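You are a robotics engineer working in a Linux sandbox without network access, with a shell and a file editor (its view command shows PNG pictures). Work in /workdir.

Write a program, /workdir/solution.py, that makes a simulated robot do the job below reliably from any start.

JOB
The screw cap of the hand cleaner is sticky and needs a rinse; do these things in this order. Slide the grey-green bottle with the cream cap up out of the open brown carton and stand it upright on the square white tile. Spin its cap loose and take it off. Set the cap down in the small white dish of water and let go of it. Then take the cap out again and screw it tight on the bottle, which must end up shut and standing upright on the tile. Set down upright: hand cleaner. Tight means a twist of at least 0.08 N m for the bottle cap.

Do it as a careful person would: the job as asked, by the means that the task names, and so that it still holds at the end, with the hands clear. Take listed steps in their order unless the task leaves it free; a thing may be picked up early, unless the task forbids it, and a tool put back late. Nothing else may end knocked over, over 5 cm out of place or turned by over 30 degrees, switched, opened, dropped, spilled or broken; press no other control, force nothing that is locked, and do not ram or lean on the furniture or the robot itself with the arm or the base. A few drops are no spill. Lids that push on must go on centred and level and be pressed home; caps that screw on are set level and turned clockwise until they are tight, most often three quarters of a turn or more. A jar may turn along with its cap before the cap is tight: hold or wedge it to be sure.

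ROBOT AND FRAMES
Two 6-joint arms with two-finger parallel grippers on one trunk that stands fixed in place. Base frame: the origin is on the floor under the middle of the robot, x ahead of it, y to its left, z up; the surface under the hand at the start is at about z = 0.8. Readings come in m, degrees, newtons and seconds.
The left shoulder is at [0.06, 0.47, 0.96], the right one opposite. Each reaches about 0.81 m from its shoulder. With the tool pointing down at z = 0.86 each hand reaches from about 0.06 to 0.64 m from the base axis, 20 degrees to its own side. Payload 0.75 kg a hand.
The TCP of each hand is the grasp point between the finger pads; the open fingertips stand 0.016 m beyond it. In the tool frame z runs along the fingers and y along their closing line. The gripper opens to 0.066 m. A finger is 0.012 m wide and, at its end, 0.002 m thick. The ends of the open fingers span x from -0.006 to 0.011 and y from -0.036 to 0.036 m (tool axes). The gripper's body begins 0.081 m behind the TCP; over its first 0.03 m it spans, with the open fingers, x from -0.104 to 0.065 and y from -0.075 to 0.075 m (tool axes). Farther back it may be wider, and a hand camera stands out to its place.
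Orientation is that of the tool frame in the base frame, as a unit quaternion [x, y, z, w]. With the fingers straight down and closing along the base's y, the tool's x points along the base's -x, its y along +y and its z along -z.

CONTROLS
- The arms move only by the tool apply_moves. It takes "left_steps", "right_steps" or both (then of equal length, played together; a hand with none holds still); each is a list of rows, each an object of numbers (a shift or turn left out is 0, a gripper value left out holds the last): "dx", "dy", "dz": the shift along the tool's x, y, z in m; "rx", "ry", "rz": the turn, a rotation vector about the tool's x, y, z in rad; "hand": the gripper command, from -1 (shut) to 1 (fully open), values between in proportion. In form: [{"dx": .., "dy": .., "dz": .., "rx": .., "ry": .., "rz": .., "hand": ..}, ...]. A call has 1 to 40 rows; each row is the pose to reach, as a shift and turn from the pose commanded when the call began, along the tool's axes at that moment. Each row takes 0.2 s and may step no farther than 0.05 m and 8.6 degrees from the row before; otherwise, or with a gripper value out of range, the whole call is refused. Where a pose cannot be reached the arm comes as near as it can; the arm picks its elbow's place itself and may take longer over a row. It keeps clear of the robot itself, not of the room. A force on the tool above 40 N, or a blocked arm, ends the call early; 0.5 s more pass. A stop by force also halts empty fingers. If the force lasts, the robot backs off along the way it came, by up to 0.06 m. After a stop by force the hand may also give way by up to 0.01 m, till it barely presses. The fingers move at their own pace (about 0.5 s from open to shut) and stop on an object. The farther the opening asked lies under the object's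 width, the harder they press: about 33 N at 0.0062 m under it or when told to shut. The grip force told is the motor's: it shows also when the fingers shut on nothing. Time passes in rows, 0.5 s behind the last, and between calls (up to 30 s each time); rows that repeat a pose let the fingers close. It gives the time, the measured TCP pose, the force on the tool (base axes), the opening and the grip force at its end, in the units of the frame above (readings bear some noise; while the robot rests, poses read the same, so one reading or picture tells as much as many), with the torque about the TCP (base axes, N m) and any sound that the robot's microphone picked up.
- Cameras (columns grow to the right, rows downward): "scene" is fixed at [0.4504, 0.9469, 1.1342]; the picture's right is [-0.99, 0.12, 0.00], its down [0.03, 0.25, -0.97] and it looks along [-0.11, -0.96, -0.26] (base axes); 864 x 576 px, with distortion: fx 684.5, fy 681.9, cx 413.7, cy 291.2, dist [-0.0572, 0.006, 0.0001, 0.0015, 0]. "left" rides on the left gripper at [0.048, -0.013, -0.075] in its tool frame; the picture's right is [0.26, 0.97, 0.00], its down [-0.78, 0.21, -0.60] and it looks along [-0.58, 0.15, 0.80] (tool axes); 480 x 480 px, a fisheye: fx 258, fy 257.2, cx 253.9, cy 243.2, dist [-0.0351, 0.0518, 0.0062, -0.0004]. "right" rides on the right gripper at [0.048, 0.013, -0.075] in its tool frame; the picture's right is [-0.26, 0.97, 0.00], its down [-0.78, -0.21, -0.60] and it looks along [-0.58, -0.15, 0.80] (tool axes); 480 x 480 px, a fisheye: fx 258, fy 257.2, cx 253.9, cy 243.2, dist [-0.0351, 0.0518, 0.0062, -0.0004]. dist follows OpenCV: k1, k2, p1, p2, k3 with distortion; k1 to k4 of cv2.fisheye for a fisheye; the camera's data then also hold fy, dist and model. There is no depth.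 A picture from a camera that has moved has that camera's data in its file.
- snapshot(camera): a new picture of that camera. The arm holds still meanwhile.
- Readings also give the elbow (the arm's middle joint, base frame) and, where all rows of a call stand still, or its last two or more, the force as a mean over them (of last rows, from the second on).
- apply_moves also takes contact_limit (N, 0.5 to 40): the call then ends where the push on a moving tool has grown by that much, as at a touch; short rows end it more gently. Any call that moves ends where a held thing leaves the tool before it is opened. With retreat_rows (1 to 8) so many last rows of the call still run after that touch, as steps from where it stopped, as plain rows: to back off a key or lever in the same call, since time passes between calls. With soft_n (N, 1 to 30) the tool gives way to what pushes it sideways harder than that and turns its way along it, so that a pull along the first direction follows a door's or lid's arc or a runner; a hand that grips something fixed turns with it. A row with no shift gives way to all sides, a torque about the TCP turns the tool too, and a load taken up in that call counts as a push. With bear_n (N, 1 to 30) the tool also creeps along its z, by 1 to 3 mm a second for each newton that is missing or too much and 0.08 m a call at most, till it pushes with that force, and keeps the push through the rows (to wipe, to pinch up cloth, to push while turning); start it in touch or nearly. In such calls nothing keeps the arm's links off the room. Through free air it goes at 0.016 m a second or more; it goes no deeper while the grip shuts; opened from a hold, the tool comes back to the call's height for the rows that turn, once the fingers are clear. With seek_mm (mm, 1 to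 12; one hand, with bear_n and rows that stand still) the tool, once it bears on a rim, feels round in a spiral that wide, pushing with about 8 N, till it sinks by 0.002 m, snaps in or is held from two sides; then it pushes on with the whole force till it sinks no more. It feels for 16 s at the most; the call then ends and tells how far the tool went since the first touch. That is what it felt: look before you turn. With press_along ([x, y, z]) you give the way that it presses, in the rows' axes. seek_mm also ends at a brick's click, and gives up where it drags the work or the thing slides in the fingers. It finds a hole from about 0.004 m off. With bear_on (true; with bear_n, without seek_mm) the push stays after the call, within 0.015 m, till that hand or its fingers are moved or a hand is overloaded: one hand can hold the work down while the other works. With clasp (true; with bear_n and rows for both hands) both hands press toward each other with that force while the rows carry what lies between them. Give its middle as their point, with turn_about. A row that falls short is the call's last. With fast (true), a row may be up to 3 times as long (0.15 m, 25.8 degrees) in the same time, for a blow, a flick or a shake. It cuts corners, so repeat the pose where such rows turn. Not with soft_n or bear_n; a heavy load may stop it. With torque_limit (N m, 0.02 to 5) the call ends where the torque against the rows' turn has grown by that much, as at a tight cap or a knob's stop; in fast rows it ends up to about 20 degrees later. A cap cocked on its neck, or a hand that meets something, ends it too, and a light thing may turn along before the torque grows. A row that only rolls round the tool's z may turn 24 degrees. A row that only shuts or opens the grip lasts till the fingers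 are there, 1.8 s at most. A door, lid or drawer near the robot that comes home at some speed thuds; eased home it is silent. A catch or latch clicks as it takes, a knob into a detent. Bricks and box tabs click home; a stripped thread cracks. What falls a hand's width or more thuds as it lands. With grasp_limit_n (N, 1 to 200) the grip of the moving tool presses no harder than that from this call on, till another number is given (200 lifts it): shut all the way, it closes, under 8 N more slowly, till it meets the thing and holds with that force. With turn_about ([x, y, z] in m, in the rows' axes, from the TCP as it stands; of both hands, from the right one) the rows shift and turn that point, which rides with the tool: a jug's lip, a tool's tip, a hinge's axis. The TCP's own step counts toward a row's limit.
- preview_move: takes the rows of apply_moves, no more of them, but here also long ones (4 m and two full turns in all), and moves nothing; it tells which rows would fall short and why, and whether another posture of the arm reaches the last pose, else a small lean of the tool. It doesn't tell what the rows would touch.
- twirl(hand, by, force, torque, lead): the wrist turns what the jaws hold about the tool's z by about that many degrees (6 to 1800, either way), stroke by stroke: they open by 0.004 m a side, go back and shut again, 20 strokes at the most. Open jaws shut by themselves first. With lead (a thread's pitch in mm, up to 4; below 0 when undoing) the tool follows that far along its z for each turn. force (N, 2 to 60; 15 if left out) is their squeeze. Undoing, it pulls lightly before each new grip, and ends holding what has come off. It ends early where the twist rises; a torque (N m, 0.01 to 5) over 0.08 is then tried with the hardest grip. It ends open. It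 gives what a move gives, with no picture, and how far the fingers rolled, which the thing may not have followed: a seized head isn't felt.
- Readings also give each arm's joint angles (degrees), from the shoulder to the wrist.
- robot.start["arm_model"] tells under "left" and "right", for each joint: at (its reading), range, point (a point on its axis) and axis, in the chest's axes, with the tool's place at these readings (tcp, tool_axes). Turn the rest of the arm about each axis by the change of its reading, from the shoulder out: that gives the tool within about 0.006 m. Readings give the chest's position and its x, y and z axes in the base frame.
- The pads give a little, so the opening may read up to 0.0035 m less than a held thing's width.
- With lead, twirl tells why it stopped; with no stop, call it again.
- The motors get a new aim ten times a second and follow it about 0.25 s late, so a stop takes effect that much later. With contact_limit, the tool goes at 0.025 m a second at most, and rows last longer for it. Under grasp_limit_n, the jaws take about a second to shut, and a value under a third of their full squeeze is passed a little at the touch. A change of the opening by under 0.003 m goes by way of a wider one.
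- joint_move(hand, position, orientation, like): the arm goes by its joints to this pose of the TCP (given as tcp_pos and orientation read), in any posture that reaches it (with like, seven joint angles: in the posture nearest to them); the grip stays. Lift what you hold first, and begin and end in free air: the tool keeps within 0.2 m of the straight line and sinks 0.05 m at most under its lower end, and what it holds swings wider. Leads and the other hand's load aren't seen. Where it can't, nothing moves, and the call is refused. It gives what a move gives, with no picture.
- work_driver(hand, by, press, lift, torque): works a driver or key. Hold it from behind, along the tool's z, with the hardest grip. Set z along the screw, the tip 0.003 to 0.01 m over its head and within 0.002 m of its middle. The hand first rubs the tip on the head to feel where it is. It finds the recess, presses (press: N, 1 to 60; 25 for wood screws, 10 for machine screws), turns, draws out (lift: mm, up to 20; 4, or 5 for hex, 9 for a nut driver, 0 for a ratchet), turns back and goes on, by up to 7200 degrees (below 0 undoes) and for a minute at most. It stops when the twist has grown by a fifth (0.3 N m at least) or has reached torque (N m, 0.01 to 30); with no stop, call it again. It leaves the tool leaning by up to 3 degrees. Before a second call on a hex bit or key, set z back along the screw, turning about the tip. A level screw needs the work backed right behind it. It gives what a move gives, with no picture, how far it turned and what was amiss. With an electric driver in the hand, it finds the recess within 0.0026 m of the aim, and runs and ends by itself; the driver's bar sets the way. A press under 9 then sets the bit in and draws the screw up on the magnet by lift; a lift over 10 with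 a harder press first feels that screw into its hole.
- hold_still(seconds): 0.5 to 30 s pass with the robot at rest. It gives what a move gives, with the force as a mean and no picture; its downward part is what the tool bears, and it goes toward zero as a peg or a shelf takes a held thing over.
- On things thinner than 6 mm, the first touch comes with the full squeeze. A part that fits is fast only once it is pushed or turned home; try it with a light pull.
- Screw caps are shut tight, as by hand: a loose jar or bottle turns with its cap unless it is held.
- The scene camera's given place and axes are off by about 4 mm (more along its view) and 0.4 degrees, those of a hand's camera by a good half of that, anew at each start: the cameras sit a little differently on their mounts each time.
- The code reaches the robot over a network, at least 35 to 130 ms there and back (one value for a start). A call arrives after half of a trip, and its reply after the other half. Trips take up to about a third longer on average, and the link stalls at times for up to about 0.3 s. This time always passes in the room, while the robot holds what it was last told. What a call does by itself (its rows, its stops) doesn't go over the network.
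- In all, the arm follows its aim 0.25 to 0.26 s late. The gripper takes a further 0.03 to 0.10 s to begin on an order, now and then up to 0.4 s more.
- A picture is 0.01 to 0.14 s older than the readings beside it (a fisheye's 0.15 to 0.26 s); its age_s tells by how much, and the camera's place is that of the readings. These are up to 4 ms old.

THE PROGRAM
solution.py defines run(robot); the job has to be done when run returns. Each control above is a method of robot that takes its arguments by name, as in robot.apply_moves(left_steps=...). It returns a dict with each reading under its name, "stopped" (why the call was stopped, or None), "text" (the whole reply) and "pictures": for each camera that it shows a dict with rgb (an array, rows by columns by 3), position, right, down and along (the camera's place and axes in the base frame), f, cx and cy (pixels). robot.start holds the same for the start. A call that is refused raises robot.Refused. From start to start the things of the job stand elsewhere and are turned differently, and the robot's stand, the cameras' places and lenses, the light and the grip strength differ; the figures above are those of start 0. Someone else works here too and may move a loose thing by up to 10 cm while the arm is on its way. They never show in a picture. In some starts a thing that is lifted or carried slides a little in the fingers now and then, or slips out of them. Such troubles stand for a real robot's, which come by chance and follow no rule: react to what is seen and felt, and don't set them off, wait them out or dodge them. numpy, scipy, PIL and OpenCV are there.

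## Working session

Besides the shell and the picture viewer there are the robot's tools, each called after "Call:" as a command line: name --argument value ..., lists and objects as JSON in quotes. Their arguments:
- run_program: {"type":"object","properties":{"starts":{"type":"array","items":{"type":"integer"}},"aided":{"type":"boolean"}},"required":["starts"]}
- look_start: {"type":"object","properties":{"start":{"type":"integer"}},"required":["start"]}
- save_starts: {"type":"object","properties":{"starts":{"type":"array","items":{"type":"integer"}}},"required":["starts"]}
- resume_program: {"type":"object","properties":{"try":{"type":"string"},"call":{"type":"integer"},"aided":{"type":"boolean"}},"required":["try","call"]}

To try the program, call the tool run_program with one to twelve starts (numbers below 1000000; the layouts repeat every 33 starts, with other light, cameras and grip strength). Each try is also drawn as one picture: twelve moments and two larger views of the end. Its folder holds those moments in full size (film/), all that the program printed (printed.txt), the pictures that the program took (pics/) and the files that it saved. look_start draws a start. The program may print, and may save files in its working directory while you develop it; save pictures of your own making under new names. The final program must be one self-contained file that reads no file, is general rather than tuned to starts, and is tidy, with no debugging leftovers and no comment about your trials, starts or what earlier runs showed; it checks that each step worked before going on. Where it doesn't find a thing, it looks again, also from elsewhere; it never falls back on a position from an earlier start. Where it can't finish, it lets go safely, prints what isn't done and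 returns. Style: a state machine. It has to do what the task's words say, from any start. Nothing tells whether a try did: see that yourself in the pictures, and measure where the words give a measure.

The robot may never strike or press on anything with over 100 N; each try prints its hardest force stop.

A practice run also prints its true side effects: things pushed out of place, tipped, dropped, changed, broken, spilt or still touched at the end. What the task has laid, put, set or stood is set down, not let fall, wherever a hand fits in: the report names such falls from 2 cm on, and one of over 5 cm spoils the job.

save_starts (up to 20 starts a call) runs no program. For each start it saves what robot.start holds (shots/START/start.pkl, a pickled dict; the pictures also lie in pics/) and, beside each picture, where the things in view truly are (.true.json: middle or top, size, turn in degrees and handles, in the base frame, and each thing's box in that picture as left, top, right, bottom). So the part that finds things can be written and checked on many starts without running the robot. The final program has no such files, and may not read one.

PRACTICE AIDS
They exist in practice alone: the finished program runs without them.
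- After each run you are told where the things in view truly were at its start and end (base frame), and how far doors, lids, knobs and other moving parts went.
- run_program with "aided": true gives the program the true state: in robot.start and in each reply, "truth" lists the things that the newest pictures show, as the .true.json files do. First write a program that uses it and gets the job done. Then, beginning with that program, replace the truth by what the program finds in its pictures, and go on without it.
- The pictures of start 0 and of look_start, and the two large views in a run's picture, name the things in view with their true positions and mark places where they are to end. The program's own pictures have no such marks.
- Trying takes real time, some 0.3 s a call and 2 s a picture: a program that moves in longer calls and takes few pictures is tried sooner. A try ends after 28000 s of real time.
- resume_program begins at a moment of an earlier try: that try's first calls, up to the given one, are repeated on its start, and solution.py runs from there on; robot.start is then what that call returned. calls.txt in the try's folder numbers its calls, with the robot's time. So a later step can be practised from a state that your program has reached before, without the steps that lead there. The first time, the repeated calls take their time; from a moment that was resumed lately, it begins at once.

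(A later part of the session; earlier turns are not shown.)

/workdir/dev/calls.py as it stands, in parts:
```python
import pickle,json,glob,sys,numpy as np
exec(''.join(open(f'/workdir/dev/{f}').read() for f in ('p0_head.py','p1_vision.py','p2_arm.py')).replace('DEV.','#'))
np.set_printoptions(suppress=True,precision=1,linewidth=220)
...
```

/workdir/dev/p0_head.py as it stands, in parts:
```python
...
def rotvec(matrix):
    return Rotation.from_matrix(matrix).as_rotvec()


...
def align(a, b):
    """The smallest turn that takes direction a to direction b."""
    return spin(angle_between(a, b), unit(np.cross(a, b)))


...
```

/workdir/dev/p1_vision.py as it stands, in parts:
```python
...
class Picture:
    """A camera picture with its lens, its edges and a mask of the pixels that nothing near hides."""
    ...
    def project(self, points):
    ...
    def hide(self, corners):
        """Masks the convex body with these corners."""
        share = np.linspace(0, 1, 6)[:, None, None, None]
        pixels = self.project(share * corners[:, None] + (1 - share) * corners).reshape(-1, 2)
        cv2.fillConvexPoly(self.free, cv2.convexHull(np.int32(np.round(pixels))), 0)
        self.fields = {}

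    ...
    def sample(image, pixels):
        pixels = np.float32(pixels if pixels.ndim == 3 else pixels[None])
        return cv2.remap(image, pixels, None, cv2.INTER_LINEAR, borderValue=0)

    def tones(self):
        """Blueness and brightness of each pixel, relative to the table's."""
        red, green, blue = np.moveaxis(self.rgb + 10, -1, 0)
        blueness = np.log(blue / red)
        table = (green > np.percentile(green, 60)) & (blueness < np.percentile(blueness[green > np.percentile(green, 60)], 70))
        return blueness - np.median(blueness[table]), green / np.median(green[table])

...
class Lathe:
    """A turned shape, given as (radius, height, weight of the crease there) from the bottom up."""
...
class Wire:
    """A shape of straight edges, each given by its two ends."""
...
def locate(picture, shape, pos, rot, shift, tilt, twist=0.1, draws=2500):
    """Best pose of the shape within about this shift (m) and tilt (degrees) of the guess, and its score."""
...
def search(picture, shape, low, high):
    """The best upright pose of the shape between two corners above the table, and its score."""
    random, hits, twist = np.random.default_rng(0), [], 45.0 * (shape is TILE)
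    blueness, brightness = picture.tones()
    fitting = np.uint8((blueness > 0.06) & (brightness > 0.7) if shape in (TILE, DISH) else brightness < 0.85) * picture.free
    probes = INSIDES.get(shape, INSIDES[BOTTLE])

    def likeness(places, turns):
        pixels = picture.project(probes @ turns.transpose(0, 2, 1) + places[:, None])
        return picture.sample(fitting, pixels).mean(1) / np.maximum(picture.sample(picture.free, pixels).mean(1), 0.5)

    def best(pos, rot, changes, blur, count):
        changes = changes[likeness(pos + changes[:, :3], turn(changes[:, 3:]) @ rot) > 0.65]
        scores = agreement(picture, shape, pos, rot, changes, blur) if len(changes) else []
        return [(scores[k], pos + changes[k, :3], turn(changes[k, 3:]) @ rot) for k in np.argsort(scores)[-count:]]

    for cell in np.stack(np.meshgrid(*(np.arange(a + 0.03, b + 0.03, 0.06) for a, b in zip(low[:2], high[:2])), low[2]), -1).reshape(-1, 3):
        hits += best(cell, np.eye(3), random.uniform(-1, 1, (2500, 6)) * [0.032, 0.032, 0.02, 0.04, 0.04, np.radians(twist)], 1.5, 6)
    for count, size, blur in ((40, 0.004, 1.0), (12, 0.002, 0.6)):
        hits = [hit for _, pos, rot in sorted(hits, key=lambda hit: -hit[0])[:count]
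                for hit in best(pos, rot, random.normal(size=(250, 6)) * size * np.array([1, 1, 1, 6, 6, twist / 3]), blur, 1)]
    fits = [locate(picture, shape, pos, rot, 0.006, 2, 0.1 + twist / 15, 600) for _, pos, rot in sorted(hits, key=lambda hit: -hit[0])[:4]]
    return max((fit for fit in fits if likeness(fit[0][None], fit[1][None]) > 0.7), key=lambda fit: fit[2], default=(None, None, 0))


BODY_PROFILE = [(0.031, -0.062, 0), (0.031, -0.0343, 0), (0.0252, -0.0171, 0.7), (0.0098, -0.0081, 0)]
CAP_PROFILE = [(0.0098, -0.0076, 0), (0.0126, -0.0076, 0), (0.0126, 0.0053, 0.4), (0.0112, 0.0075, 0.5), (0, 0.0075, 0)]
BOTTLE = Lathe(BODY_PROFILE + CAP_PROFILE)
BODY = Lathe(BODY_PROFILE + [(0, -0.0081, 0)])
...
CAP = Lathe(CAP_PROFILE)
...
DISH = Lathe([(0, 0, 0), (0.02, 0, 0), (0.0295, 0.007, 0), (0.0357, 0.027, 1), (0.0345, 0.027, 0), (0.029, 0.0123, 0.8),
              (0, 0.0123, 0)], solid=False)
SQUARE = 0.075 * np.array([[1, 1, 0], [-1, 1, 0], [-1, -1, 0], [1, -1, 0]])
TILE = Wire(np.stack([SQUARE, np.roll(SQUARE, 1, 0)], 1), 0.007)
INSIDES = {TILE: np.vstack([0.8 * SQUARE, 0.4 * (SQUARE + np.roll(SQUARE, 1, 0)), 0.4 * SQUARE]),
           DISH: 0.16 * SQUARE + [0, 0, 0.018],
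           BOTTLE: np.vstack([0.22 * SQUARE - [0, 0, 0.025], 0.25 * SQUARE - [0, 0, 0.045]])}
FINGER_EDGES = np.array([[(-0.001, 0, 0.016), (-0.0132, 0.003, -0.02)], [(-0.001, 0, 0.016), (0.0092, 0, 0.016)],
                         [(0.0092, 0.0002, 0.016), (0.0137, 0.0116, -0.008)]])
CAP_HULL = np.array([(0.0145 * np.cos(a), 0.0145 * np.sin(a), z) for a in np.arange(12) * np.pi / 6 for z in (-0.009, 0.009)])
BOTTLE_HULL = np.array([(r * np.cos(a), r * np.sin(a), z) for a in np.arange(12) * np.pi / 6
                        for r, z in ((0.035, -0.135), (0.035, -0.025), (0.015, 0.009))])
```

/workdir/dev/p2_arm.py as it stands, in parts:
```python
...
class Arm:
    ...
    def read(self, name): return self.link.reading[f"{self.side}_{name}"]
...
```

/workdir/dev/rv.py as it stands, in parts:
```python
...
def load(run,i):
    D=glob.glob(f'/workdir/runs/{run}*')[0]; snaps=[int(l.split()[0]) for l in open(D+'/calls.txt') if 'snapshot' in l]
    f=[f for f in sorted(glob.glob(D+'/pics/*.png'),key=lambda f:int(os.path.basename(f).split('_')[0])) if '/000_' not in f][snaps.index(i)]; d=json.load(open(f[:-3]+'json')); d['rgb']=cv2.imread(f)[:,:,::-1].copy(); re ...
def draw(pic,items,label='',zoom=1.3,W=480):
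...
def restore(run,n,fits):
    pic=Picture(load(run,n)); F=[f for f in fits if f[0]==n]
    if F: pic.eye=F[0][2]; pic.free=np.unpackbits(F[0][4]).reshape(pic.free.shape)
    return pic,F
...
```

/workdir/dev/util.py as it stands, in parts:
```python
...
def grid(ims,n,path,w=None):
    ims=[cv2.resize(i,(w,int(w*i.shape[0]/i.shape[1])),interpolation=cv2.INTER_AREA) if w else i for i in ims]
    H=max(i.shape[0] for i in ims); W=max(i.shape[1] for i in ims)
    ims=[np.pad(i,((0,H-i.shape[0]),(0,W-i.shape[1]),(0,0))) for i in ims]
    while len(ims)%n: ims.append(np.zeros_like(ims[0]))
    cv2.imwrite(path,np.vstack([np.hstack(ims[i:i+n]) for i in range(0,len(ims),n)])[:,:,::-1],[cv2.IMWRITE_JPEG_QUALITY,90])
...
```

```bash
cd /workdir/dev && cat > t16.py <<'E'
from rv import *
import time
np.set_printoptions(suppress=True,precision=0,linewidth=200)
for n in range(33):
    S=pickle.load(open(f'/workdir/shots/{n}/start.pkl','rb')); T={}
    for f in glob.glob(f'/workdir/shots/{n}/pics/*.true.json'):
        d=json.load(open(f)); d=d if isinstance(d,list) else d.get('things',d.get('truth'))
        for t in d:
            if 'centre' in t: T[t['name']]=np.array(t['centre'])
    pic=Picture(S['pictures']['scene']); out=[]; t0=time.time()
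    for name,sh,z in (('bottle cap',BOTTLE,0.936),('baking tile',TILE,0.806),('mixing dish',DISH,0.8)):
        pos,rot,sc=search(pic,sh,(0.28,-0.28,z),(0.7,0.56)); true=T.get(name,np.zeros(3))
        e=np.linalg.norm((pos-true)[:2]) if sc else 1
        out.append(f'{name[-4:]} {sc:.2f} {e*1000:4.0f}'+('  ' if e<0.06 else ' X'))
        if sh is BOTTLE and sc>0.5: pic.hide(BOTTLE_HULL@rot.T+pos)
    d=lambda k,s: np.linalg.norm(T[k][:2]-[0.06,s*0.47])*1000 if k in T else 0
    print(n,*out,'cam',np.array(pic.eye)*100,'B',T['bottle cap'][:2]*1000,'T',T.get('baking tile',np.zeros(3))[:2]*1000,'D',T.get('mixing dish',np.zeros(3))[:2]*1000,'L',np.array([d('bottle cap',1),d('baking tile',1),d('mixing dish',1)]),'R',np.array([d('bottle cap',-1),d('baking tile',-1)]),flush=True)
E
python t16.py
```

```text
0  cap 0.74   16   tile 0.98    3   dish 0.66    1   cam [ 45.  95. 113.] B [495. -12.] T [411. 249.] D [513. 398.] L [649. 415. 459.] R [632. 800.]
1  cap 0.83   13   tile 0.98   13   dish 0.68    6   cam [110.  20. 124.] B [ 495. -112.] T [421. 102.] D [507. 289.] L [727. 516. 482.] R [563. 676.]
2  cap 0.82   14   tile 0.98    7   dish 0.53  303 X cam [147.  42. 142.] B [ 495. -112.] T [397. 109.] D [458. 288.] L [727. 494. 438.] R [563. 670.]
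3  cap 0.74   20   tile 0.98    6   dish 0.67    2   cam [ 37.  87. 110.] B [495. -12.] T [386. 167.] D [435. 325.] L [649. 445. 402.] R [632. 716.]
4  cap 0.84   17   tile 0.98    6   dish 0.69    7   cam [104.  35. 121.] B [ 495. -112.] T [487.  75.] D [460. 246.] L [727. 582. 458.] R [563. 692.]
5  cap 0.76    7   tile 0.77   35   dish 0.00 1000 X cam [124. -46. 135.] B [495. -62.] T [374. 108.] D [543. 208.] L [687. 479. 549.] R [596. 658.]
6  cap 0.87    7   tile 0.98    4   dish 0.58    6   cam [109. -11. 124.] B [495. -62.] T [534. 125.] D [445. 316.] L [687. 586. 415.] R [596. 761.]
7  cap 0.81   10   tile 0.99   10   dish 0.36  249 X cam [107.  30. 128.] B [495. -62.] T [424. 121.] D [422. 394.] L [687. 504. 370.] R [596. 694.]
8  cap 0.87   16   tile 0.99    9   dish 0.61    9   cam [111.  -8. 124.] B [495. -62.] T [516. 119.] D [531. 298.] L [687. 575. 501.] R [596. 745.]
9  cap 0.69   27   tile 0.98    4   dish 0.70    9   cam [ 31.  84. 118.] B [495. -62.] T [410. 145.] D [405. 319.] L [687. 478. 377.] R [596. 708.]
10  cap 0.78   22   tile 0.72   17   dish 0.58   14   cam [ 94. -48. 121.] B [545. -62.] T [593. 140.] D [571. 351.] L [720. 627. 525.] R [634. 810.]
11  cap 0.66   31   tile 0.98    5   dish 0.78   12   cam [ 46.  90. 120.] B [495. -12.] T [527. 173.] D [417. 392.] L [649. 553. 365.] R [632. 795.]
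12  cap 0.88    8   tile 0.99    8   dish 0.72    7   cam [107.  -1. 124.] B [ 495. -112.] T [418.  74.] D [439. 288.] L [727. 534. 420.] R [563. 651.]
13  cap 0.84    7   tile 0.75    7   dish 0.57    4   cam [ 98. -34. 126.] B [ 545. -112.] T [512.  56.] D [408. 232.] L [758. 613. 422.] R [603. 694.]
14  cap 0.75   35   tile 0.93   21   dish 0.68  631 X cam [ 48.  87. 117.] B [495. -62.] T [519. 120.] D [0. 0.] L [687. 577.   0.] R [596. 748.]
15  cap 0.82    6   tile 0.99    2   dish 0.70    9   cam [105.  11. 126.] B [495. -62.] T [484. 129.] D [404. 281.] L [687. 544. 393.] R [596. 734.]
16  cap 0.79    7   tile 0.71   15   dish 0.60   15   cam [ 90. -43. 125.] B [495. -62.] T [540. 121.] D [531. 298.] L [687. 593. 501.] R [596. 761.]
17  cap 0.74   29   tile 0.98    7   dish 0.64   10   cam [ 21.  86. 112.] B [495. -62.] T [367. 130.] D [476. 313.] L [687. 458. 445.] R [596. 674.]
18  cap 0.81   15   tile 0.95   11   dish 0.63    6   cam [105. -20. 126.] B [ 495. -112.] T [498.  53.] D [480. 219.] L [727. 605. 489.] R [563. 682.]
19  cap 0.55   45   tile 0.98    9   dish 0.60  645 X cam [ 15. 121. 135.] B [495. -62.] T [494. 103.] D [0. 0.] L [687. 568.   0.] R [596. 719.]
20  cap 0.61   17   tile 0.98    2   dish 0.69    1   cam [ 31.  89. 128.] B [495. -62.] T [465. 123.] D [465. 415.] L [687. 533. 409.] R [596. 718.]
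21  cap 0.74    8   tile 0.99    5   dish 0.60    6   cam [110.  35. 117.] B [545. -62.] T [576. 106.] D [407. 275.] L [720. 631. 398.] R [634. 773.]
22  cap 0.83   16   tile 0.99    7   dish 0.68    6   cam [117.  19. 116.] B [ 545. -112.] T [485.  46.] D [595. 235.] L [758. 600. 584.] R [603. 668.]
23  cap 0.85    1   tile 0.81   22   dish 0.66   13   cam [102. -26. 126.] B [545. -62.] T [503. 116.] D [508. 254.] L [720. 567. 497.] R [634. 735.]
24  cap 0.65   51   tile 0.98    6   dish 0.71    2   cam [ 33.  86. 122.] B [495. -62.] T [516. 171.] D [423. 373.] L [687. 545. 376.] R [596. 787.]
25  cap 0.74    3   tile 0.99    4   dish 0.54   10   cam [ 97.  51. 130.] B [495. -12.] T [403. 193.] D [521. 344.] L [649. 441. 478.] R [632. 746.]
26  cap 0.62   63 X tile 0.98   12   dish 0.60   36   cam [-44.  44. 114.] B [495. -62.] T [403. 126.] D [434. 319.] L [687. 486. 403.] R [596. 688.]
27  cap 0.64   39   tile 0.98    6   dish 0.62    5   cam [  7.  76. 117.] B [545. -62.] T [589. 208.] D [412. 232.] L [720. 590. 425.] R [634. 860.]
28  cap 0.72   31   tile 0.00 1000 X dish 0.57   33   cam [  77. -104.  138.] B [495. -62.] T [478. 116.] D [492. 285.] L [687. 548. 470.] R [596. 720.]
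29  cap 0.81   15   tile 0.99   10   dish 0.75   15   cam [106.  19. 130.] B [495. -62.] T [436. 123.] D [474. 306.] L [687. 512. 445.] R [596. 702.]
30  cap 0.71   20   tile 0.57   62 X dish 0.61  669 X cam [  81. -102.  140.] B [545. -62.] T [457. 126.] D [0. 0.] L [720. 525.   0.] R [634. 716.]
31  cap 0.78    1   tile 0.81    4   dish 0.56   17   cam [ 76. -50. 125.] B [495. -12.] T [539. 207.] D [363. 325.] L [649. 546. 336.] R [632. 829.]
32  cap 0.85    3   tile 0.98    4   dish 0.64   18   cam [109.   4. 120.] B [495. -62.] T [458. 118.] D [423. 325.] L [687. 531. 391.] R [596. 710.]
```

```bash
cd /workdir/dev && cat > t17.py <<'E'
from rv import *
import time
np.set_printoptions(suppress=True,precision=0,linewidth=200)
ims=[]
for run in sorted(glob.glob('/workdir/runs/016*')):
    run=os.path.basename(run); log,fits=pickle.load(open(f'/workdir/runs/{run}/log.pkl','rb')); T={n:r['truth'] for n,name,r in log if 'truth' in r}
    names={n:name for n,name,r in log}; R={n:r for n,name,r in log}
    for n in (min(n for n in names if names[n]=='snap right'), min(f[0] for f in fits if f[1]=='BOTTLE' and names[f[0]]=='snap left')):
        pic,F=restore(run,n,fits); true=np.array(T[n]['cap']['centre'])
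        p,r,s=locate(pic,BOTTLE,true,np.eye(3),0.015,2)
        bl,br=pic.tones(); px=pic.project(INSIDES[BOTTLE]@r.T+p)
        t0=time.time(); pos,rot,sc=search(pic,BOTTLE,true-[0.07,0.13,0],true[:2]+[0.13,0.07])
        print(run,n,names[n],f'local {s:.2f}',(p-true)*1000,'br',pic.sample(br,px)[0]*100,'free',pic.sample(pic.free,px)[0],f'search {sc:.2f}',sc and (pos-true)*1000,f'{time.time()-t0:.1f}s')
        ims.append(draw(pic,[(BOTTLE,p,r)],run[-7:]+f' {s:.2f}',0,360))
grid(ims,4,'/workdir/v/a.jpg')
E
python t17.py
```

```text
016_start0 5 snap right local 0.70 [-6. 10.  6.] br [ 83.  96.  75.  86. 123.  79.  57.  66.] free [1 1 1 1 1 1 1 1] search 0.70 [-10.   7.   9.] 0.7s
016_start0 8 snap left local 0.75 [ 3. -2.  4.] br [103.  86.  79. 113.  85.  67.  62. 105.] free [1 1 1 1 1 1 1 1] search 0.00 0 0.8s
016_start10 5 snap right local 0.72 [-11.   7.  -4.] br [ 91.  88.  73.  95. 132.  71.  56.  65.] free [1 1 1 1 1 1 1 1] search 0.00 0 0.9s
016_start10 8 snap left local 0.63 [ 5. 21. -7.] br [ 94.  83.  78. 122.  76.  68.  61.  83.] free [1 1 1 1 1 1 1 1] search 0.64 [ 6. 20. -8.] 1.0s
016_start13 5 snap right local 0.76 [ 1. -3. -4.] br [112.  93.  76.  99. 134.  76.  54.  66.] free [1 1 1 1 1 1 1 1] search 0.00 0 0.7s
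016_start13 8 snap left local 0.74 [ 0.  3. -7.] br [ 92.  95.  84. 124.  78.  74.  67.  86.] free [1 1 1 1 1 1 1 1] search 0.29 [176. -42.   7.] 1.2s
016_start14 5 snap right local 0.75 [ 10. -17.  -8.] br [102.  97.  86. 112. 143.  79.  66.  87.] free [1 1 1 1 1 1 1 1] search 0.00 0 0.8s
016_start14 10 snap left local 0.74 [ 0. -4.  3.] br [ 94.  94.  92. 142.  83.  75.  67.  84.] free [1 1 1 1 1 1 1 1] search 0.00 0 0.7s
016_start19 5 snap right local 0.80 [11. 14. 21.] br [ 80.  83.  68.  87. 128.  70.  51.  61.] free [1 1 1 1 1 1 1 1] search 0.80 [13. 15. 20.] 0.8s
016_start19 10 snap left local 0.74 [20. 18.  4.] br [109. 110.  95. 127.  93.  85.  73.  94.] free [1 1 1 1 1 1 1 1] search 0.37 [-53.  53.  12.] 1.0s
016_start21 5 snap right local 0.73 [-1.  5.  5.] br [ 88.  83.  67.  86. 127.  70.  49.  55.] free [1 1 1 1 1 1 1 1] search 0.00 0 0.8s
016_start21 10 snap left local 0.67 [ -6. -12.   4.] br [105. 103.  93. 142.  89.  82.  72.  94.] free [1 1 1 1 1 1 1 1] search 0.30 [-33. -72. -19.] 0.7s
016_start22 5 snap right local 0.76 [ 3. -2.  3.] br [102.  87.  74.  96. 129.  71.  56.  65.] free [1 1 1 1 1 1 1 1] search 0.00 0 0.8s
016_start22 8 snap left local 0.71 [-5. -7.  4.] br [ 90.  89.  82. 102.  74.  69.  60.  81.] free [1 1 1 1 1 1 1 1] search 0.00 0 1.3s
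016_start30 5 snap right local 0.69 [-17. -13. -32.] br [ 96.  85.  74.  96. 129.  70.  57.  76.] free [1 1 1 1 1 1 1 1] search 0.29 [-66. -40.   9.] 0.7s
016_start30 8 snap left local 0.65 [ 4. 12. -8.] br [ 88.  87.  81. 131.  80.  69.  63.  80.] free [1 1 1 1 1 1 1 1] search 0.00 0 1.2s
```

View /workdir/v/a.jpg

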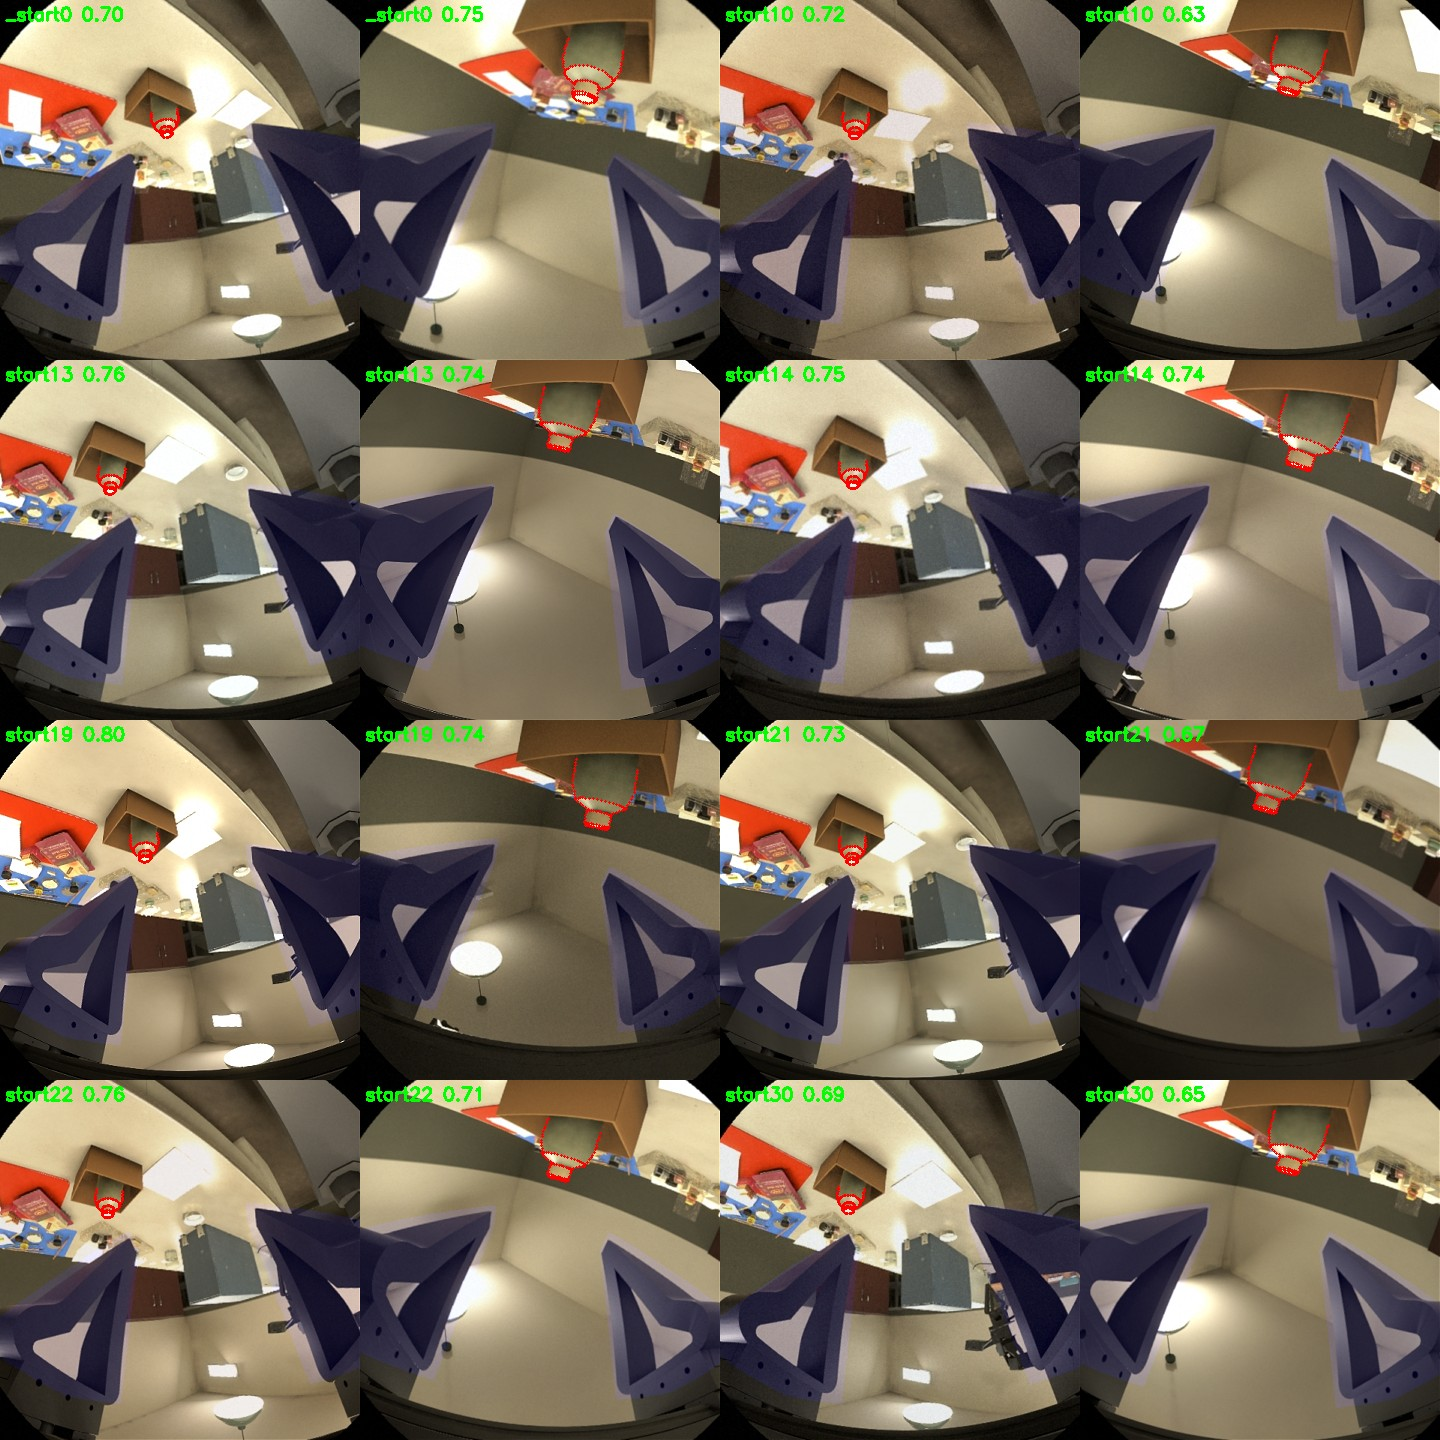

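```bash
cd /workdir/dev && python - <<'E'
s=open('p1_vision.py').read()
s=s.replace('''    fitting = np.uint8((blueness > 0.06) & (brightness > 0.7) if shape in (TILE, DISH) else brightness < 0.85) * picture.free
    probes = INSIDES.get(shape, INSIDES[BOTTLE])
''','''    fitting = np.uint8((blueness > 0.06) & (brightness > 0.7) | (shape not in WHITE_SPOTS)) * picture.free
    probes = WHITE_SPOTS.get(shape, np.zeros((1, 3)))
''')
s=s.replace('''INSIDES = {TILE: np.vstack([0.8 * SQUARE, 0.4 * (SQUARE + np.roll(SQUARE, 1, 0)), 0.4 * SQUARE]),
           DISH: 0.16 * SQUARE + [0, 0, 0.018],
           BOTTLE: np.vstack([0.22 * SQUARE - [0, 0, 0.025], 0.25 * SQUARE - [0, 0, 0.045]])}
''','''WHITE_SPOTS = {TILE: np.vstack([0.8 * SQUARE, 0.4 * (SQUARE + np.roll(SQUARE, 1, 0)), 0.4 * SQUARE]),
               DISH: 0.16 * SQUARE + [0, 0, 0.018]}
''')
open('p1_vision.py','w').write(s)
s=open('t17.py').read().replace("px=pic.project(INSIDES[BOTTLE]@r.T+p)","").replace("'br',pic.sample(br,px)[0]*100,'free',pic.sample(pic.free,px)[0],","").replace("f'{time.time()-t0:.1f}s')","f'{time.time()-t0:.1f}s', (lambda f:(round(f[2],2),(f[0]-true)*1000))(search(pic,BOTTLE,(0.28,-0.28,0.936),(0.7,0.56))))")
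open('t17.py','w').write(s)
E
python t17.py > /tmp/a.txt & python t16.py | cut -c1-60 | paste - - ; wait; cat /tmp/a.txt
```

```text
0  cap 0.74   16   tile 0.98    3   dish 0.66    1   cam [ 4	1  cap 0.83   13   tile 0.98   13   dish 0.68    6   cam [11
2  cap 0.82   14   tile 0.98    7   dish 0.53  303 X cam [14	3  cap 0.74   20   tile 0.98    6   dish 0.67    2   cam [ 3
4  cap 0.84   17   tile 0.98    6   dish 0.69    7   cam [10	5  cap 0.76   12   tile 0.77   35   dish 0.00 1000 X cam [12
6  cap 0.87    7   tile 0.98    4   dish 0.58    6   cam [10	7  cap 0.81   10   tile 0.99   10   dish 0.36  249 X cam [10
8  cap 0.87   16   tile 0.99    9   dish 0.61    9   cam [11	9  cap 0.69   27   tile 0.98    4   dish 0.70    9   cam [ 3
10  cap 0.78   22   tile 0.72   17   dish 0.58   14   cam [ 	11  cap 0.66   31   tile 0.98    5   dish 0.78   12   cam [ 
12  cap 0.88    8   tile 0.99    8   dish 0.72    7   cam [1	13  cap 0.84    7   tile 0.75    7   dish 0.57    4   cam [ 
14  cap 0.75   35   tile 0.93   21   dish 0.68  631 X cam [ 	15  cap 0.82    6   tile 0.99    2   dish 0.70    9   cam [1
16  cap 0.79    7   tile 0.71   15   dish 0.60   15   cam [ 	17  cap 0.74   29   tile 0.98    7   dish 0.64   10   cam [ 
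18  cap 0.81   15   tile 0.95   11   dish 0.63    6   cam [1	19  cap 0.55   42   tile 0.98    9   dish 0.60  645 X cam [ 
20  cap 0.61   17   tile 0.98    2   dish 0.69    1   cam [ 	21  cap 0.74    8   tile 0.99    5   dish 0.60    6   cam [1
22  cap 0.83   16   tile 0.99    7   dish 0.68    6   cam [1	23  cap 0.85    1   tile 0.81   22   dish 0.66   13   cam [1
24  cap 0.65   51   tile 0.98    6   dish 0.71    2   cam [ 	25  cap 0.74    3   tile 0.99    4   dish 0.54   10   cam [ 
26  cap 0.62   63 X tile 0.98   12   dish 0.60   36   cam [-	27  cap 0.64   39   tile 0.98    6   dish 0.62    5   cam [ 
28  cap 0.72   31   tile 0.00 1000 X dish 0.57   33   cam [ 	29  cap 0.81   15   tile 0.99   10   dish 0.75   15   cam [1
30  cap 0.71   20   tile 0.57   62 X dish 0.61  669 X cam [ 	31  cap 0.78    1   tile 0.81    4   dish 0.56   17   cam [ 
32  cap 0.85    3   tile 0.98    4   dish 0.64   18   cam [1	
016_start0 5 snap right local 0.70 [-6. 10.  6.] search 0.70 [-10.   7.  10.] 1.7s (np.float64(0.7), array([-5., 11.,  5.]))
016_start0 8 snap left local 0.75 [ 3. -2.  4.] search 0.76 [ 4. -2.  4.] 1.5s (np.float64(0.75), array([ 4., -2.,  4.]))
016_start10 5 snap right local 0.72 [-11.   7.  -4.] search 0.74 [-10.   7.  -5.] 1.9s (np.float64(0.73), array([-17.,   3.,   1.]))
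016_start10 8 snap left local 0.63 [ 5. 21. -7.] search 0.64 [ 6. 20. -8.] 2.2s (np.float64(0.64), array([ 6., 20., -7.]))
016_start13 5 snap right local 0.76 [ 1. -3. -4.] search 0.78 [-6. -6.  1.] 1.4s (np.float64(0.77), array([-1., -4., -3.]))
016_start13 8 snap left local 0.74 [ 0.  3. -7.] search 0.74 [ 0.  3. -7.] 1.6s (np.float64(0.74), array([ 1.,  2., -7.]))
016_start14 5 snap right local 0.75 [ 10. -17.  -8.] search 0.76 [ 12. -16.  -9.] 1.7s (np.float64(0.76), array([ 13., -15., -11.]))
016_start14 10 snap left local 0.74 [ 0. -4.  3.] search 0.74 [ 0. -4.  3.] 1.9s (np.float64(0.75), array([ 0., -4.,  3.]))
016_start19 5 snap right local 0.80 [11. 14. 21.] search 0.80 [15. 16. 18.] 2.1s (np.float64(0.8), array([13., 15., 20.]))
016_start19 10 snap left local 0.74 [20. 18.  4.] search 0.75 [21. 18.  4.] 1.7s (np.float64(0.74), array([20., 18.,  4.]))
016_start21 5 snap right local 0.73 [-1.  5.  5.] search 0.74 [-6.  2.  9.] 1.6s (np.float64(0.74), array([-3.,  4.,  6.]))
016_start21 10 snap left local 0.67 [ -6. -12.   4.] search 0.67 [ -5. -13.   4.] 1.9s (np.float64(0.67), array([ -5., -13.,   4.]))
016_start22 5 snap right local 0.76 [ 3. -2.  3.] search 0.77 [ 2. -3.  3.] 1.8s (np.float64(0.76), array([ 2., -2.,  3.]))
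016_start22 8 snap left local 0.71 [-5. -7.  4.] search 0.72 [-5. -7.  4.] 1.7s (np.float64(0.72), array([-5., -7.,  4.]))
016_start30 5 snap right local 0.69 [-17. -13. -32.] search 0.72 [-22. -17. -26.] 1.4s (np.float64(0.72), array([-23., -18., -25.]))
016_start30 8 snap left local 0.65 [ 4. 12. -8.] search 0.66 [ 5. 11. -8.] 1.8s (np.float64(0.66), array([ 5., 11., -8.]))
```

```bash
cd /workdir/dev && grep -n "WHITE_SPOTS" p1_vision.py; wc -l p3_job.py; grep -n "def " p3_job.py | head -40
```

```text
186:    fitting = np.uint8((blueness > 0.06) & (brightness > 0.7) | (shape not in WHITE_SPOTS)) * picture.free
187:    probes = WHITE_SPOTS.get(shape, np.zeros((1, 3)))
218:WHITE_SPOTS = {TILE: np.vstack([0.8 * SQUARE, 0.4 * (SQUARE + np.roll(SQUARE, 1, 0)), 0.4 * SQUARE]),
390 p3_job.py
19:    def __init__(self, robot):
28:    def view(self, arm=None):
35:    def calibrate(self):
44:    def views(self, cameras):
56:    def track(self, picture, shape, pos, rot, shift, tilt, least=0.45):
63:    def scan(self, picture, shape, height, least):
71:    def find(self, name, cameras, shape, height, least):
78:    def see_parts(self, shift=0.003):
89:    def in_hand(self, point):
92:    def holding(self):
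96:    def up(self):
100:    def carried(self):
103:    def over(self, cap, roll=0.0):
111:    def beside(self, cap):
119:    def cap_upright(self, place, roll):
124:    def centre_on_cap(self, frame):
132:    def stroke(self, way, push):
139:        def at(degrees):
158:    def prepare(self):
164:    def find_bottle(self):
169:    def pick_bottle(self):
194:    def stand_bottle(self):
226:    def face_bottle(self):
241:    def unscrew(self):
264:    def find_dish(self):
279:        def frame(roll, tip):
282:        def room(roll, tip):
296:    def dip_cap(self):
316:    def fetch_cap(self):
332:    def seat_cap(self):
358:    def tighten(self):
379:def run(robot):
```

```bash
cd /workdir/dev && cat > t18.py <<'E'
from rv import *
np.set_printoptions(suppress=True,precision=1,linewidth=200)
for run in sys.argv[1:]:
    log,fits=pickle.load(open(f'/workdir/runs/{run}/log.pkl','rb')); T={n:r['truth'] for n,name,r in log if 'truth' in r}
    R={n:r for n,name,r in log}; print(run)
    for n in sorted({f[0] for f in fits if f[1]=='BODY'}):
        F=[f for f in fits if f[0]==n]
        if F[0][1]!='CAP': continue
        pic=Picture(load(run,n)); pic.eye=F[0][2]; free=np.unpackbits(F[0][4]).reshape(pic.free.shape); pic.free=free.copy()
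        cap,crot,body,brot=F[0][5],F[0][6],F[1][5],F[1][6]
        A=(cap-body)@brot
        def gapped(g): return Lathe(BODY_PROFILE+[(r,z+g,c) for r,z,c in CAP_PROFILE])
        g=A[2]; p,r=body,brot
        for _ in range(2):
            pic.free=free.copy(); pic.fields={}
            p,r,s=locate(pic,gapped(np.clip(g,0,0.02)),p,r,0.002,1.5,draws=600)
            c,_,s1=locate(pic,CAP,cap,r,0.002,0.1,draws=600); pic.hide(CAP_HULL@r.T+c)
            b,_,s2=locate(pic,BODY,p,r,0.002,0.1,draws=600); C=(c-b)@r; g=C[2]
        b,r2,s3=locate(pic,BODY,body,brot,0.003,1.5,draws=600); B=(cap-b)@r2
        t=T[n]; print(n,'true',round((t['cap']['centre'][2]-t['bottle']['centre'][2]-0.067)*1000),'yaw',round((t['cap']['yaw']-t['bottle']['yaw'])%360),'A',A*1000,'B',B*1000,np.degrees(rotvec(align(brot[:,2],r2[:,2])))[:2],'C',C*1000,np.degrees(rotvec(align(brot[:,2],r[:,2])))[:2],f'{F[1][7]:.2f} {s3:.2f} {s2:.2f}',flush=True)
E
python t18.py 016_start0 > /tmp/a.txt & python t18.py 016_start10 016_start21; wait; cat /tmp/a.txt
cat > t19.py <<'E'
from rv import *
np.set_printoptions(suppress=True,precision=1,linewidth=200)
for n in range(33):
    S=pickle.load(open(f'/workdir/shots/{n}/start.pkl','rb')); out=[]
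    for side in ('left','right'):
        pic=Picture(S['pictures'][side]); edges=FINGER_EDGES+[0,S[side+'_width']/2,0]; p=np.array(S[side+'_tcp_pos']); r=Rot.from_quat(S[side+'_orientation']).as_matrix()
        pos,_,s=locate(pic,Wire(np.vstack([edges,edges*[1,-1,1]]),0.0015),p,r,0.0025,0.05,0.05,900); out+=[pic.axes@(p-pos)*1000,f'{s:.2f}']
    print(n,*out)
E
python t19.py | paste - - -
```

```text
016_start10
49 true 0 yaw 0 A [-1.4  0.1  0.9] B [-0.5  0.1  0.2] [-0.2 -1.4] C [ 0.1 -0.   0.1] [-0.5 -2.1] 0.73 0.78 0.79
52 true 0 yaw 0 A [-1.6  0.4  0.4] B [-0.7  0.2  0.2] [-0.3 -1.3] C [ 0.1 -0.1 -0.1] [-0.5 -2.2] 0.70 0.76 0.77
58 true 1 yaw 73 A [-1.7  0.3  0.5] B [-0.8  0.2  0.8] [-0.1 -1.3] C [ 0.  -0.   0.6] [-0.3 -2.3] 0.73 0.73 0.77
65 true 1 yaw 140 A [-1.5  0.1  1.3] B [-0.5 -0.1  1.1] [-0.2 -1.5] C [ 0.1 -0.   1.2] [-0.3 -2.3] 0.74 0.77 0.79
69 true 1 yaw 140 A [-1.6  0.2  1.1] B [-0.6  0.1  1.3] [-0.2 -1.4] C [ 0.1 -0.1  1.1] [-0.3 -2.2] 0.73 0.76 0.76
76 true 2 yaw 206 A [-1.7  0.2  1.9] B [-0.9  0.2  2. ] [-0.1 -1.1] C [ 0.  -0.   1.8] [-0.4 -2.4] 0.73 0.75 0.75
80 true 2 yaw 206 A [-1.6  0.2  1.5] B [-0.7  0.1  1.7] [-0.1 -1.3] C [ 0.1 -0.1  1.6] [-0.3 -2.2] 0.74 0.75 0.75
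87 true 2 yaw 280 A [-1.6  0.3  2.4] B [-0.7  0.2  2.6] [-0.2 -1.3] C [ 0.1 -0.   2.3] [-0.4 -2.2] 0.74 0.78 0.78
89 true 2 yaw 280 A [-1.7  0.4  2.5] B [-0.8  0.3  2.5] [-0.1 -1.3] C [0.  0.  2.4] [-0.4 -2.2] 0.76 0.76 0.79
96 true 3 yaw 349 A [0.  0.1 2.8] B [0.  0.2 3. ] [ 0.1 -0.2] C [0.  0.  2.8] [-0.1  0.1] 0.80 0.81 0.79
100 true 3 yaw 349 A [0.  0.  2.9] B [ 0.  -0.   2.8] [-0.1 -0.1] C [0.  0.  2.8] [-0. -0.] 0.77 0.77 0.77
102 true 3 yaw 349 A [0.1 0.  2.8] B [0.2 0.1 2.8] [ 0.  -0.2] C [0.1 0.  2.8] [-0.  0.] 0.78 0.78 0.78
105 true 3 yaw 349 A [0.4 0.2 2.7] B [0.3 0.  2.7] [-0.2  0.2] C [ 0.1 -0.   2.9] [-0.3  0.5] 0.76 0.75 0.77
016_start21
50 true 0 yaw 0 A [-0.4 -0.1  0.1] B [0.  0.  0.2] [ 0.1 -0.7] C [ 0.1 -0.1  0.1] [ 0.1 -0.7] 0.71 0.72 0.72
54 true 0 yaw 0 A [-0.5  0.   0.3] B [-0.1  0.1  0.2] [-0.1 -0.6] C [-0.   0.   0.1] [ 0.1 -0.7] 0.74 0.75 0.74
58 true 0 yaw 0 A [-0.5  0.   0.4] B [-0.1  0.1  0.2] [ 0.1 -0.6] C [-0.   0.1  0.2] [ 0.1 -0.6] 0.72 0.75 0.75
60 true 0 yaw 0 A [-0.4  0.   0.2] B [-0.1  0.1  0.3] [ 0.2 -0.6] C [-0.   0.1  0.3] [ 0.2 -0.6] 0.72 0.74 0.74
67 true 1 yaw 72 A [-0.3 -0.2  0.6] B [-0.  -0.   0.7] [-0.  -0.7] C [ 0.  -0.   0.7] [ 0.1 -0.6] 0.75 0.75 0.75
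70 true 1 yaw 72 A [-0.4 -0.1  0.7] B [-0.   0.   0.7] [ 0.  -0.7] C [0.  0.  0.8] [ 0.1 -0.7] 0.72 0.72 0.72
77 true 1 yaw 118 A [-0.9 -1.1  1.3] B [-0.8  0.3  1.5] [ 0.7 -1.9] C [-0.   0.1  1.3] [ 0.8 -2.6] 0.60 0.78 0.77
81 true 1 yaw 118 A [-0.3 -0.1  1.1] B [-0.   0.1  1.2] [-0.1 -0.8] C [0.1 0.  1.1] [-0.  -0.6] 0.77 0.78 0.77
85 true 1 yaw 118 A [-0.5  0.   1.3] B [-0.2  0.2  1.4] [ 0.2 -0.5] C [-0.   0.1  1.3] [ 0.2 -0.6] 0.69 0.72 0.70
92 true 2 yaw 185 A [-0.5  0.   1.9] B [0.  0.  1.7] [-0.  -0.8] C [-0.   0.1  1.8] [ 0.  -0.7] 0.72 0.75 0.75
94 true 2 yaw 185 A [-0.5  0.2  2. ] B [-0.1  0.2  1.9] [-0.  -0.7] C [0.  0.1 1.8] [-0.  -0.7] 0.70 0.69 0.69
101 true 2 yaw 257 A [-0.8  0.3  3.1] B [-0.3  0.4  2.9] [ 0.3 -0.6] C [-0.1  0.3  2.8] [ 0.  -0.8] 0.71 0.75 0.74
104 true 2 yaw 257 A [-0.8  0.4  2.9] B [-0.3  0.3  2.7] [ 0.  -0.7] C [-0.1  0.2  2.5] [-0.1 -0.8] 0.73 0.74 0.73
111 true 3 yaw 324 A [-0.2  0.   2.9] B [-0.2  0.   2.9] [-0.  -0.1] C [-0.1  0.   2.8] [-0.  -0.1] 0.83 0.82 0.82
115 true 3 yaw 324 A [ 0.  -0.   2.8] B [0.1 0.1 2.8] [ 0.2 -0.2] C [0.  0.  2.8] [0.1 0. ] 0.78 0.78 0.79
118 true 2 yaw 324 A [-0.3 -0.4  2.9] B [-0.1 -0.1  2.8] [ 0.5 -0.1] C [-0.  -0.   2.8] [ 0.7 -0. ] 0.78 0.78 0.79
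016_start0
49 true 0 yaw 0 A [ 0.1 -0.2 -0.2] B [-0.1 -0.3 -0.3] [-0.1  0.2] C [ 0.  -0.1 -0.2] [0.2 0.1] 0.69 0.70 0.68
56 true 1 yaw 72 A [-0.  -0.1  0.4] B [-0.1 -0.2  0.4] [-0.1  0.2] C [ 0.  -0.   0.5] [ 0.2 -0. ] 0.69 0.69 0.70
62 true 1 yaw 143 A [ 0.  -0.2  0.9] B [-0.1 -0.2  0.9] [-0.1  0.2] C [-0. -0.  1.] [0.2 0. ] 0.68 0.69 0.70
69 true 2 yaw 214 A [ 0.  -0.2  1.4] B [-0.  -0.2  1.5] [-0.1  0.1] C [-0.   0.   1.4] [0.3 0.1] 0.68 0.69 0.67
76 true 2 yaw 285 A [ 0.1 -0.2  2.2] B [-0.1 -0.2  2.2] [-0.1  0.1] C [-0.  -0.   2.2] [0.3 0.1] 0.70 0.70 0.70
83 true 3 yaw 356 A [-0.  -0.   3.2] B [-0.   0.1  3.2] [ 0.1 -0. ] C [-0.1  0.1  3.2] [0.1 0. ] 0.65 0.65 0.65
90 true 3 yaw 69 A [-0.  -0.3  2.8] B [-0.  -0.5  2.8] [-0.2 -0.1] C [ 0.  -0.   2.9] [ 0.4 -0.1] 0.80 0.78 0.78
93 true 13 yaw 68 A [-0.5 -0.3 12.9] B [-0.4 -0.3 13. ] [ 0.  -0.1] C [-0.1  0.  12.9] [ 0.4 -0.5] 0.75 0.75 0.76
128 true 25 yaw 69 A [-0.9  0.1 25. ] B [-0.8 -0.  25. ] [-0.1 -0. ] C [-1.9  0.3 25.4] [0.2 1.1] 0.79 0.79 0.80
131 true 18 yaw 69 A [ 0.2  0.  17.6] B [ 0.2 -0.  17.7] [-0.1  0. ] C [-0.  -0.  17.9] [-0.1  0.2] 0.77 0.77 0.77
135 true 14 yaw 69 A [-0.5  0.3 13.3] B [-0.5  0.2 13.3] [-0.1  0. ] C [-0.3 -0.  13.3] [-0.4 -0.4] 0.76 0.75 0.75
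137 true 3 yaw 70 A [0.7 0.7 2.5] B [0.4 0.4 2.5] [-0.5  0.5] C [ 0.1 -0.   2.8] [-1.   0.9] 0.77 0.75 0.74
142 true 3 yaw 70 A [0.  0.1 2.8] B [ 0.1 -0.   2.8] [-0.2 -0.1] C [ 0.  -0.   2.9] [-0.1 -0. ] 0.78 0.79 0.79
144 true 3 yaw 70 A [0.2 0.2 2.5] B [0.3 0.1 2.5] [-0.1 -0.2] C [0.1 0.  2.6] [-0.3  0.2] 0.78 0.78 0.77
150 true 2 yaw 359 A [0.1 0.1 2.2] B [ 0.2 -0.1  2.2] [-0.3 -0.2] C [0.1 0.  2.2] [-0.1 -0. ] 0.76 0.78 0.77
156 true 2 yaw 288 A [0.2 0.2 1.4] B [ 0.2 -0.   1.3] [-0.3 -0.1] C [0.1 0.1 1.4] [-0.2  0.2] 0.79 0.79 0.80
162 true 1 yaw 215 A [0.1 0.1 0.9] B [ 0.2 -0.   0.9] [-0.3 -0.1] C [0.  0.  0.9] [-0.2  0.1] 0.76 0.77 0.76
168 true 1 yaw 144 A [0.1 0.1 0.4] B [ 0.2 -0.   0.3] [-0.3 -0.2] C [ 0.  -0.   0.4] [-0.2  0. ] 0.76 0.77 0.77
175 true 0 yaw 75 A [ 0.1  0.1 -0.4] B [ 0.2 -0.  -0.4] [-0.3 -0.2] C [ 0.2  0.  -0.4] [-0.2 -0. ] 0.76 0.77 0.76
181 true 0 yaw 70 A [-0.1 -0.   0.5] B [-0.1 -0.1  0.7] [-0.1  0. ] C [-0.   0.   0.7] [-0.  -0.2] 0.80 0.80 0.80
0 [-1.  -0.4  2.9] 0.94 [-1.1  1.4  2.5] 0.91	1 [-0.1  1.4 -2.4] 0.97 [-0.7  0.5 -0.4] 0.89	2 [2.7 2.4 4.5] 0.96 [ 0.8 -1.1  0.7] 0.97
3 [ 1.7 -2.9  3.6] 0.95 [ 1.7 -0.1 -3.2] 0.90	4 [ 0.7  1.2 -1.5] 0.96 [-2.3  2.1 -1.5] 0.88	5 [-0.6  2.5 -2.9] 0.97 [-2.3 -0.5  1.8] 0.97
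6 [ 2.2 -1.1  1.4] 0.93 [-0.4 -1.  -1.2] 0.96	7 [-1.4 -2.2  2. ] 0.96 [-1.3  2.4 -1.3] 0.92	8 [ 1.7 -0.6  0.2] 0.97 [ 2.1  4.6 -4.1] 0.95
9 [-0.1 -1.2  0.7] 0.95 [-2.4  1.8  0.4] 0.93	10 [-1.  -1.2 -1.7] 0.97 [ 0.8 -1.3  1.5] 0.91	11 [-0.9 -2.1 -4.2] 0.91 [-2.   1.6  2.5] 0.88
12 [-1.1  0.3  2.3] 0.96 [-0.7  2.4 -3.8] 0.94	13 [-0.2 -1.2  2.1] 0.97 [ 0.3 -0.9 -1.8] 0.91	14 [ 1.9 -1.2  2.9] 0.96 [ 1.8  0.2 -2.8] 0.95
15 [0.2 1.7 1.4] 0.91 [ 1.5  0.3 -1.1] 0.91	16 [ 1.9 -1.   2.2] 0.96 [0.8 0.  2.8] 0.92	17 [-1.7 -1.5 -1.4] 0.97 [-0.4 -1.4  2. ] 0.91
18 [-0.3  2.3  0.1] 0.95 [ 0.7  1.3 -0.6] 0.90	19 [ 0.1  3.2 -3.5] 0.94 [-1.7  0.7 -0.6] 0.91	20 [2.4 0.1 3.4] 0.96 [ 1.7  1.2 -3.5] 0.97
21 [-1.3  3.  -3.2] 0.98 [-0.3  0.7  0.9] 0.95	22 [ 0.6 -1.4 -2.3] 0.97 [-2.2 -1.4  4.1] 0.92	23 [-0.1 -1.5 -2.1] 0.98 [-2.2  2.4  3.1] 0.94
24 [ 0.1  0.4 -0.4] 0.97 [-1.4 -2.9 -2.3] 0.91	25 [-0.1  1.1 -3.1] 0.97 [ 0.9  0.1 -2.7] 0.86	26 [0.4 1.1 3. ] 0.97 [-1.7  1.1  0.3] 0.96
27 [-1.   0.7 -4.4] 0.96 [-3.1  0.1 -0.4] 0.92	28 [3.3 1.8 1.7] 0.94 [-1.  -1.6 -2.8] 0.96	29 [ 2.2 -0.1  0.4] 0.97 [-1.   0.9 -6.3] 0.90
30 [ 3.3 -0.5  1.8] 0.96 [0.5 1.5 0.2] 0.97	31 [ 1.2 -0.7 -3.6] 0.95 [ 1.4  1.3 -1.4] 0.90	32 [-0.5  1.6 -1.1] 0.95 [-0.8 -1.7 -0.7] 0.86
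```

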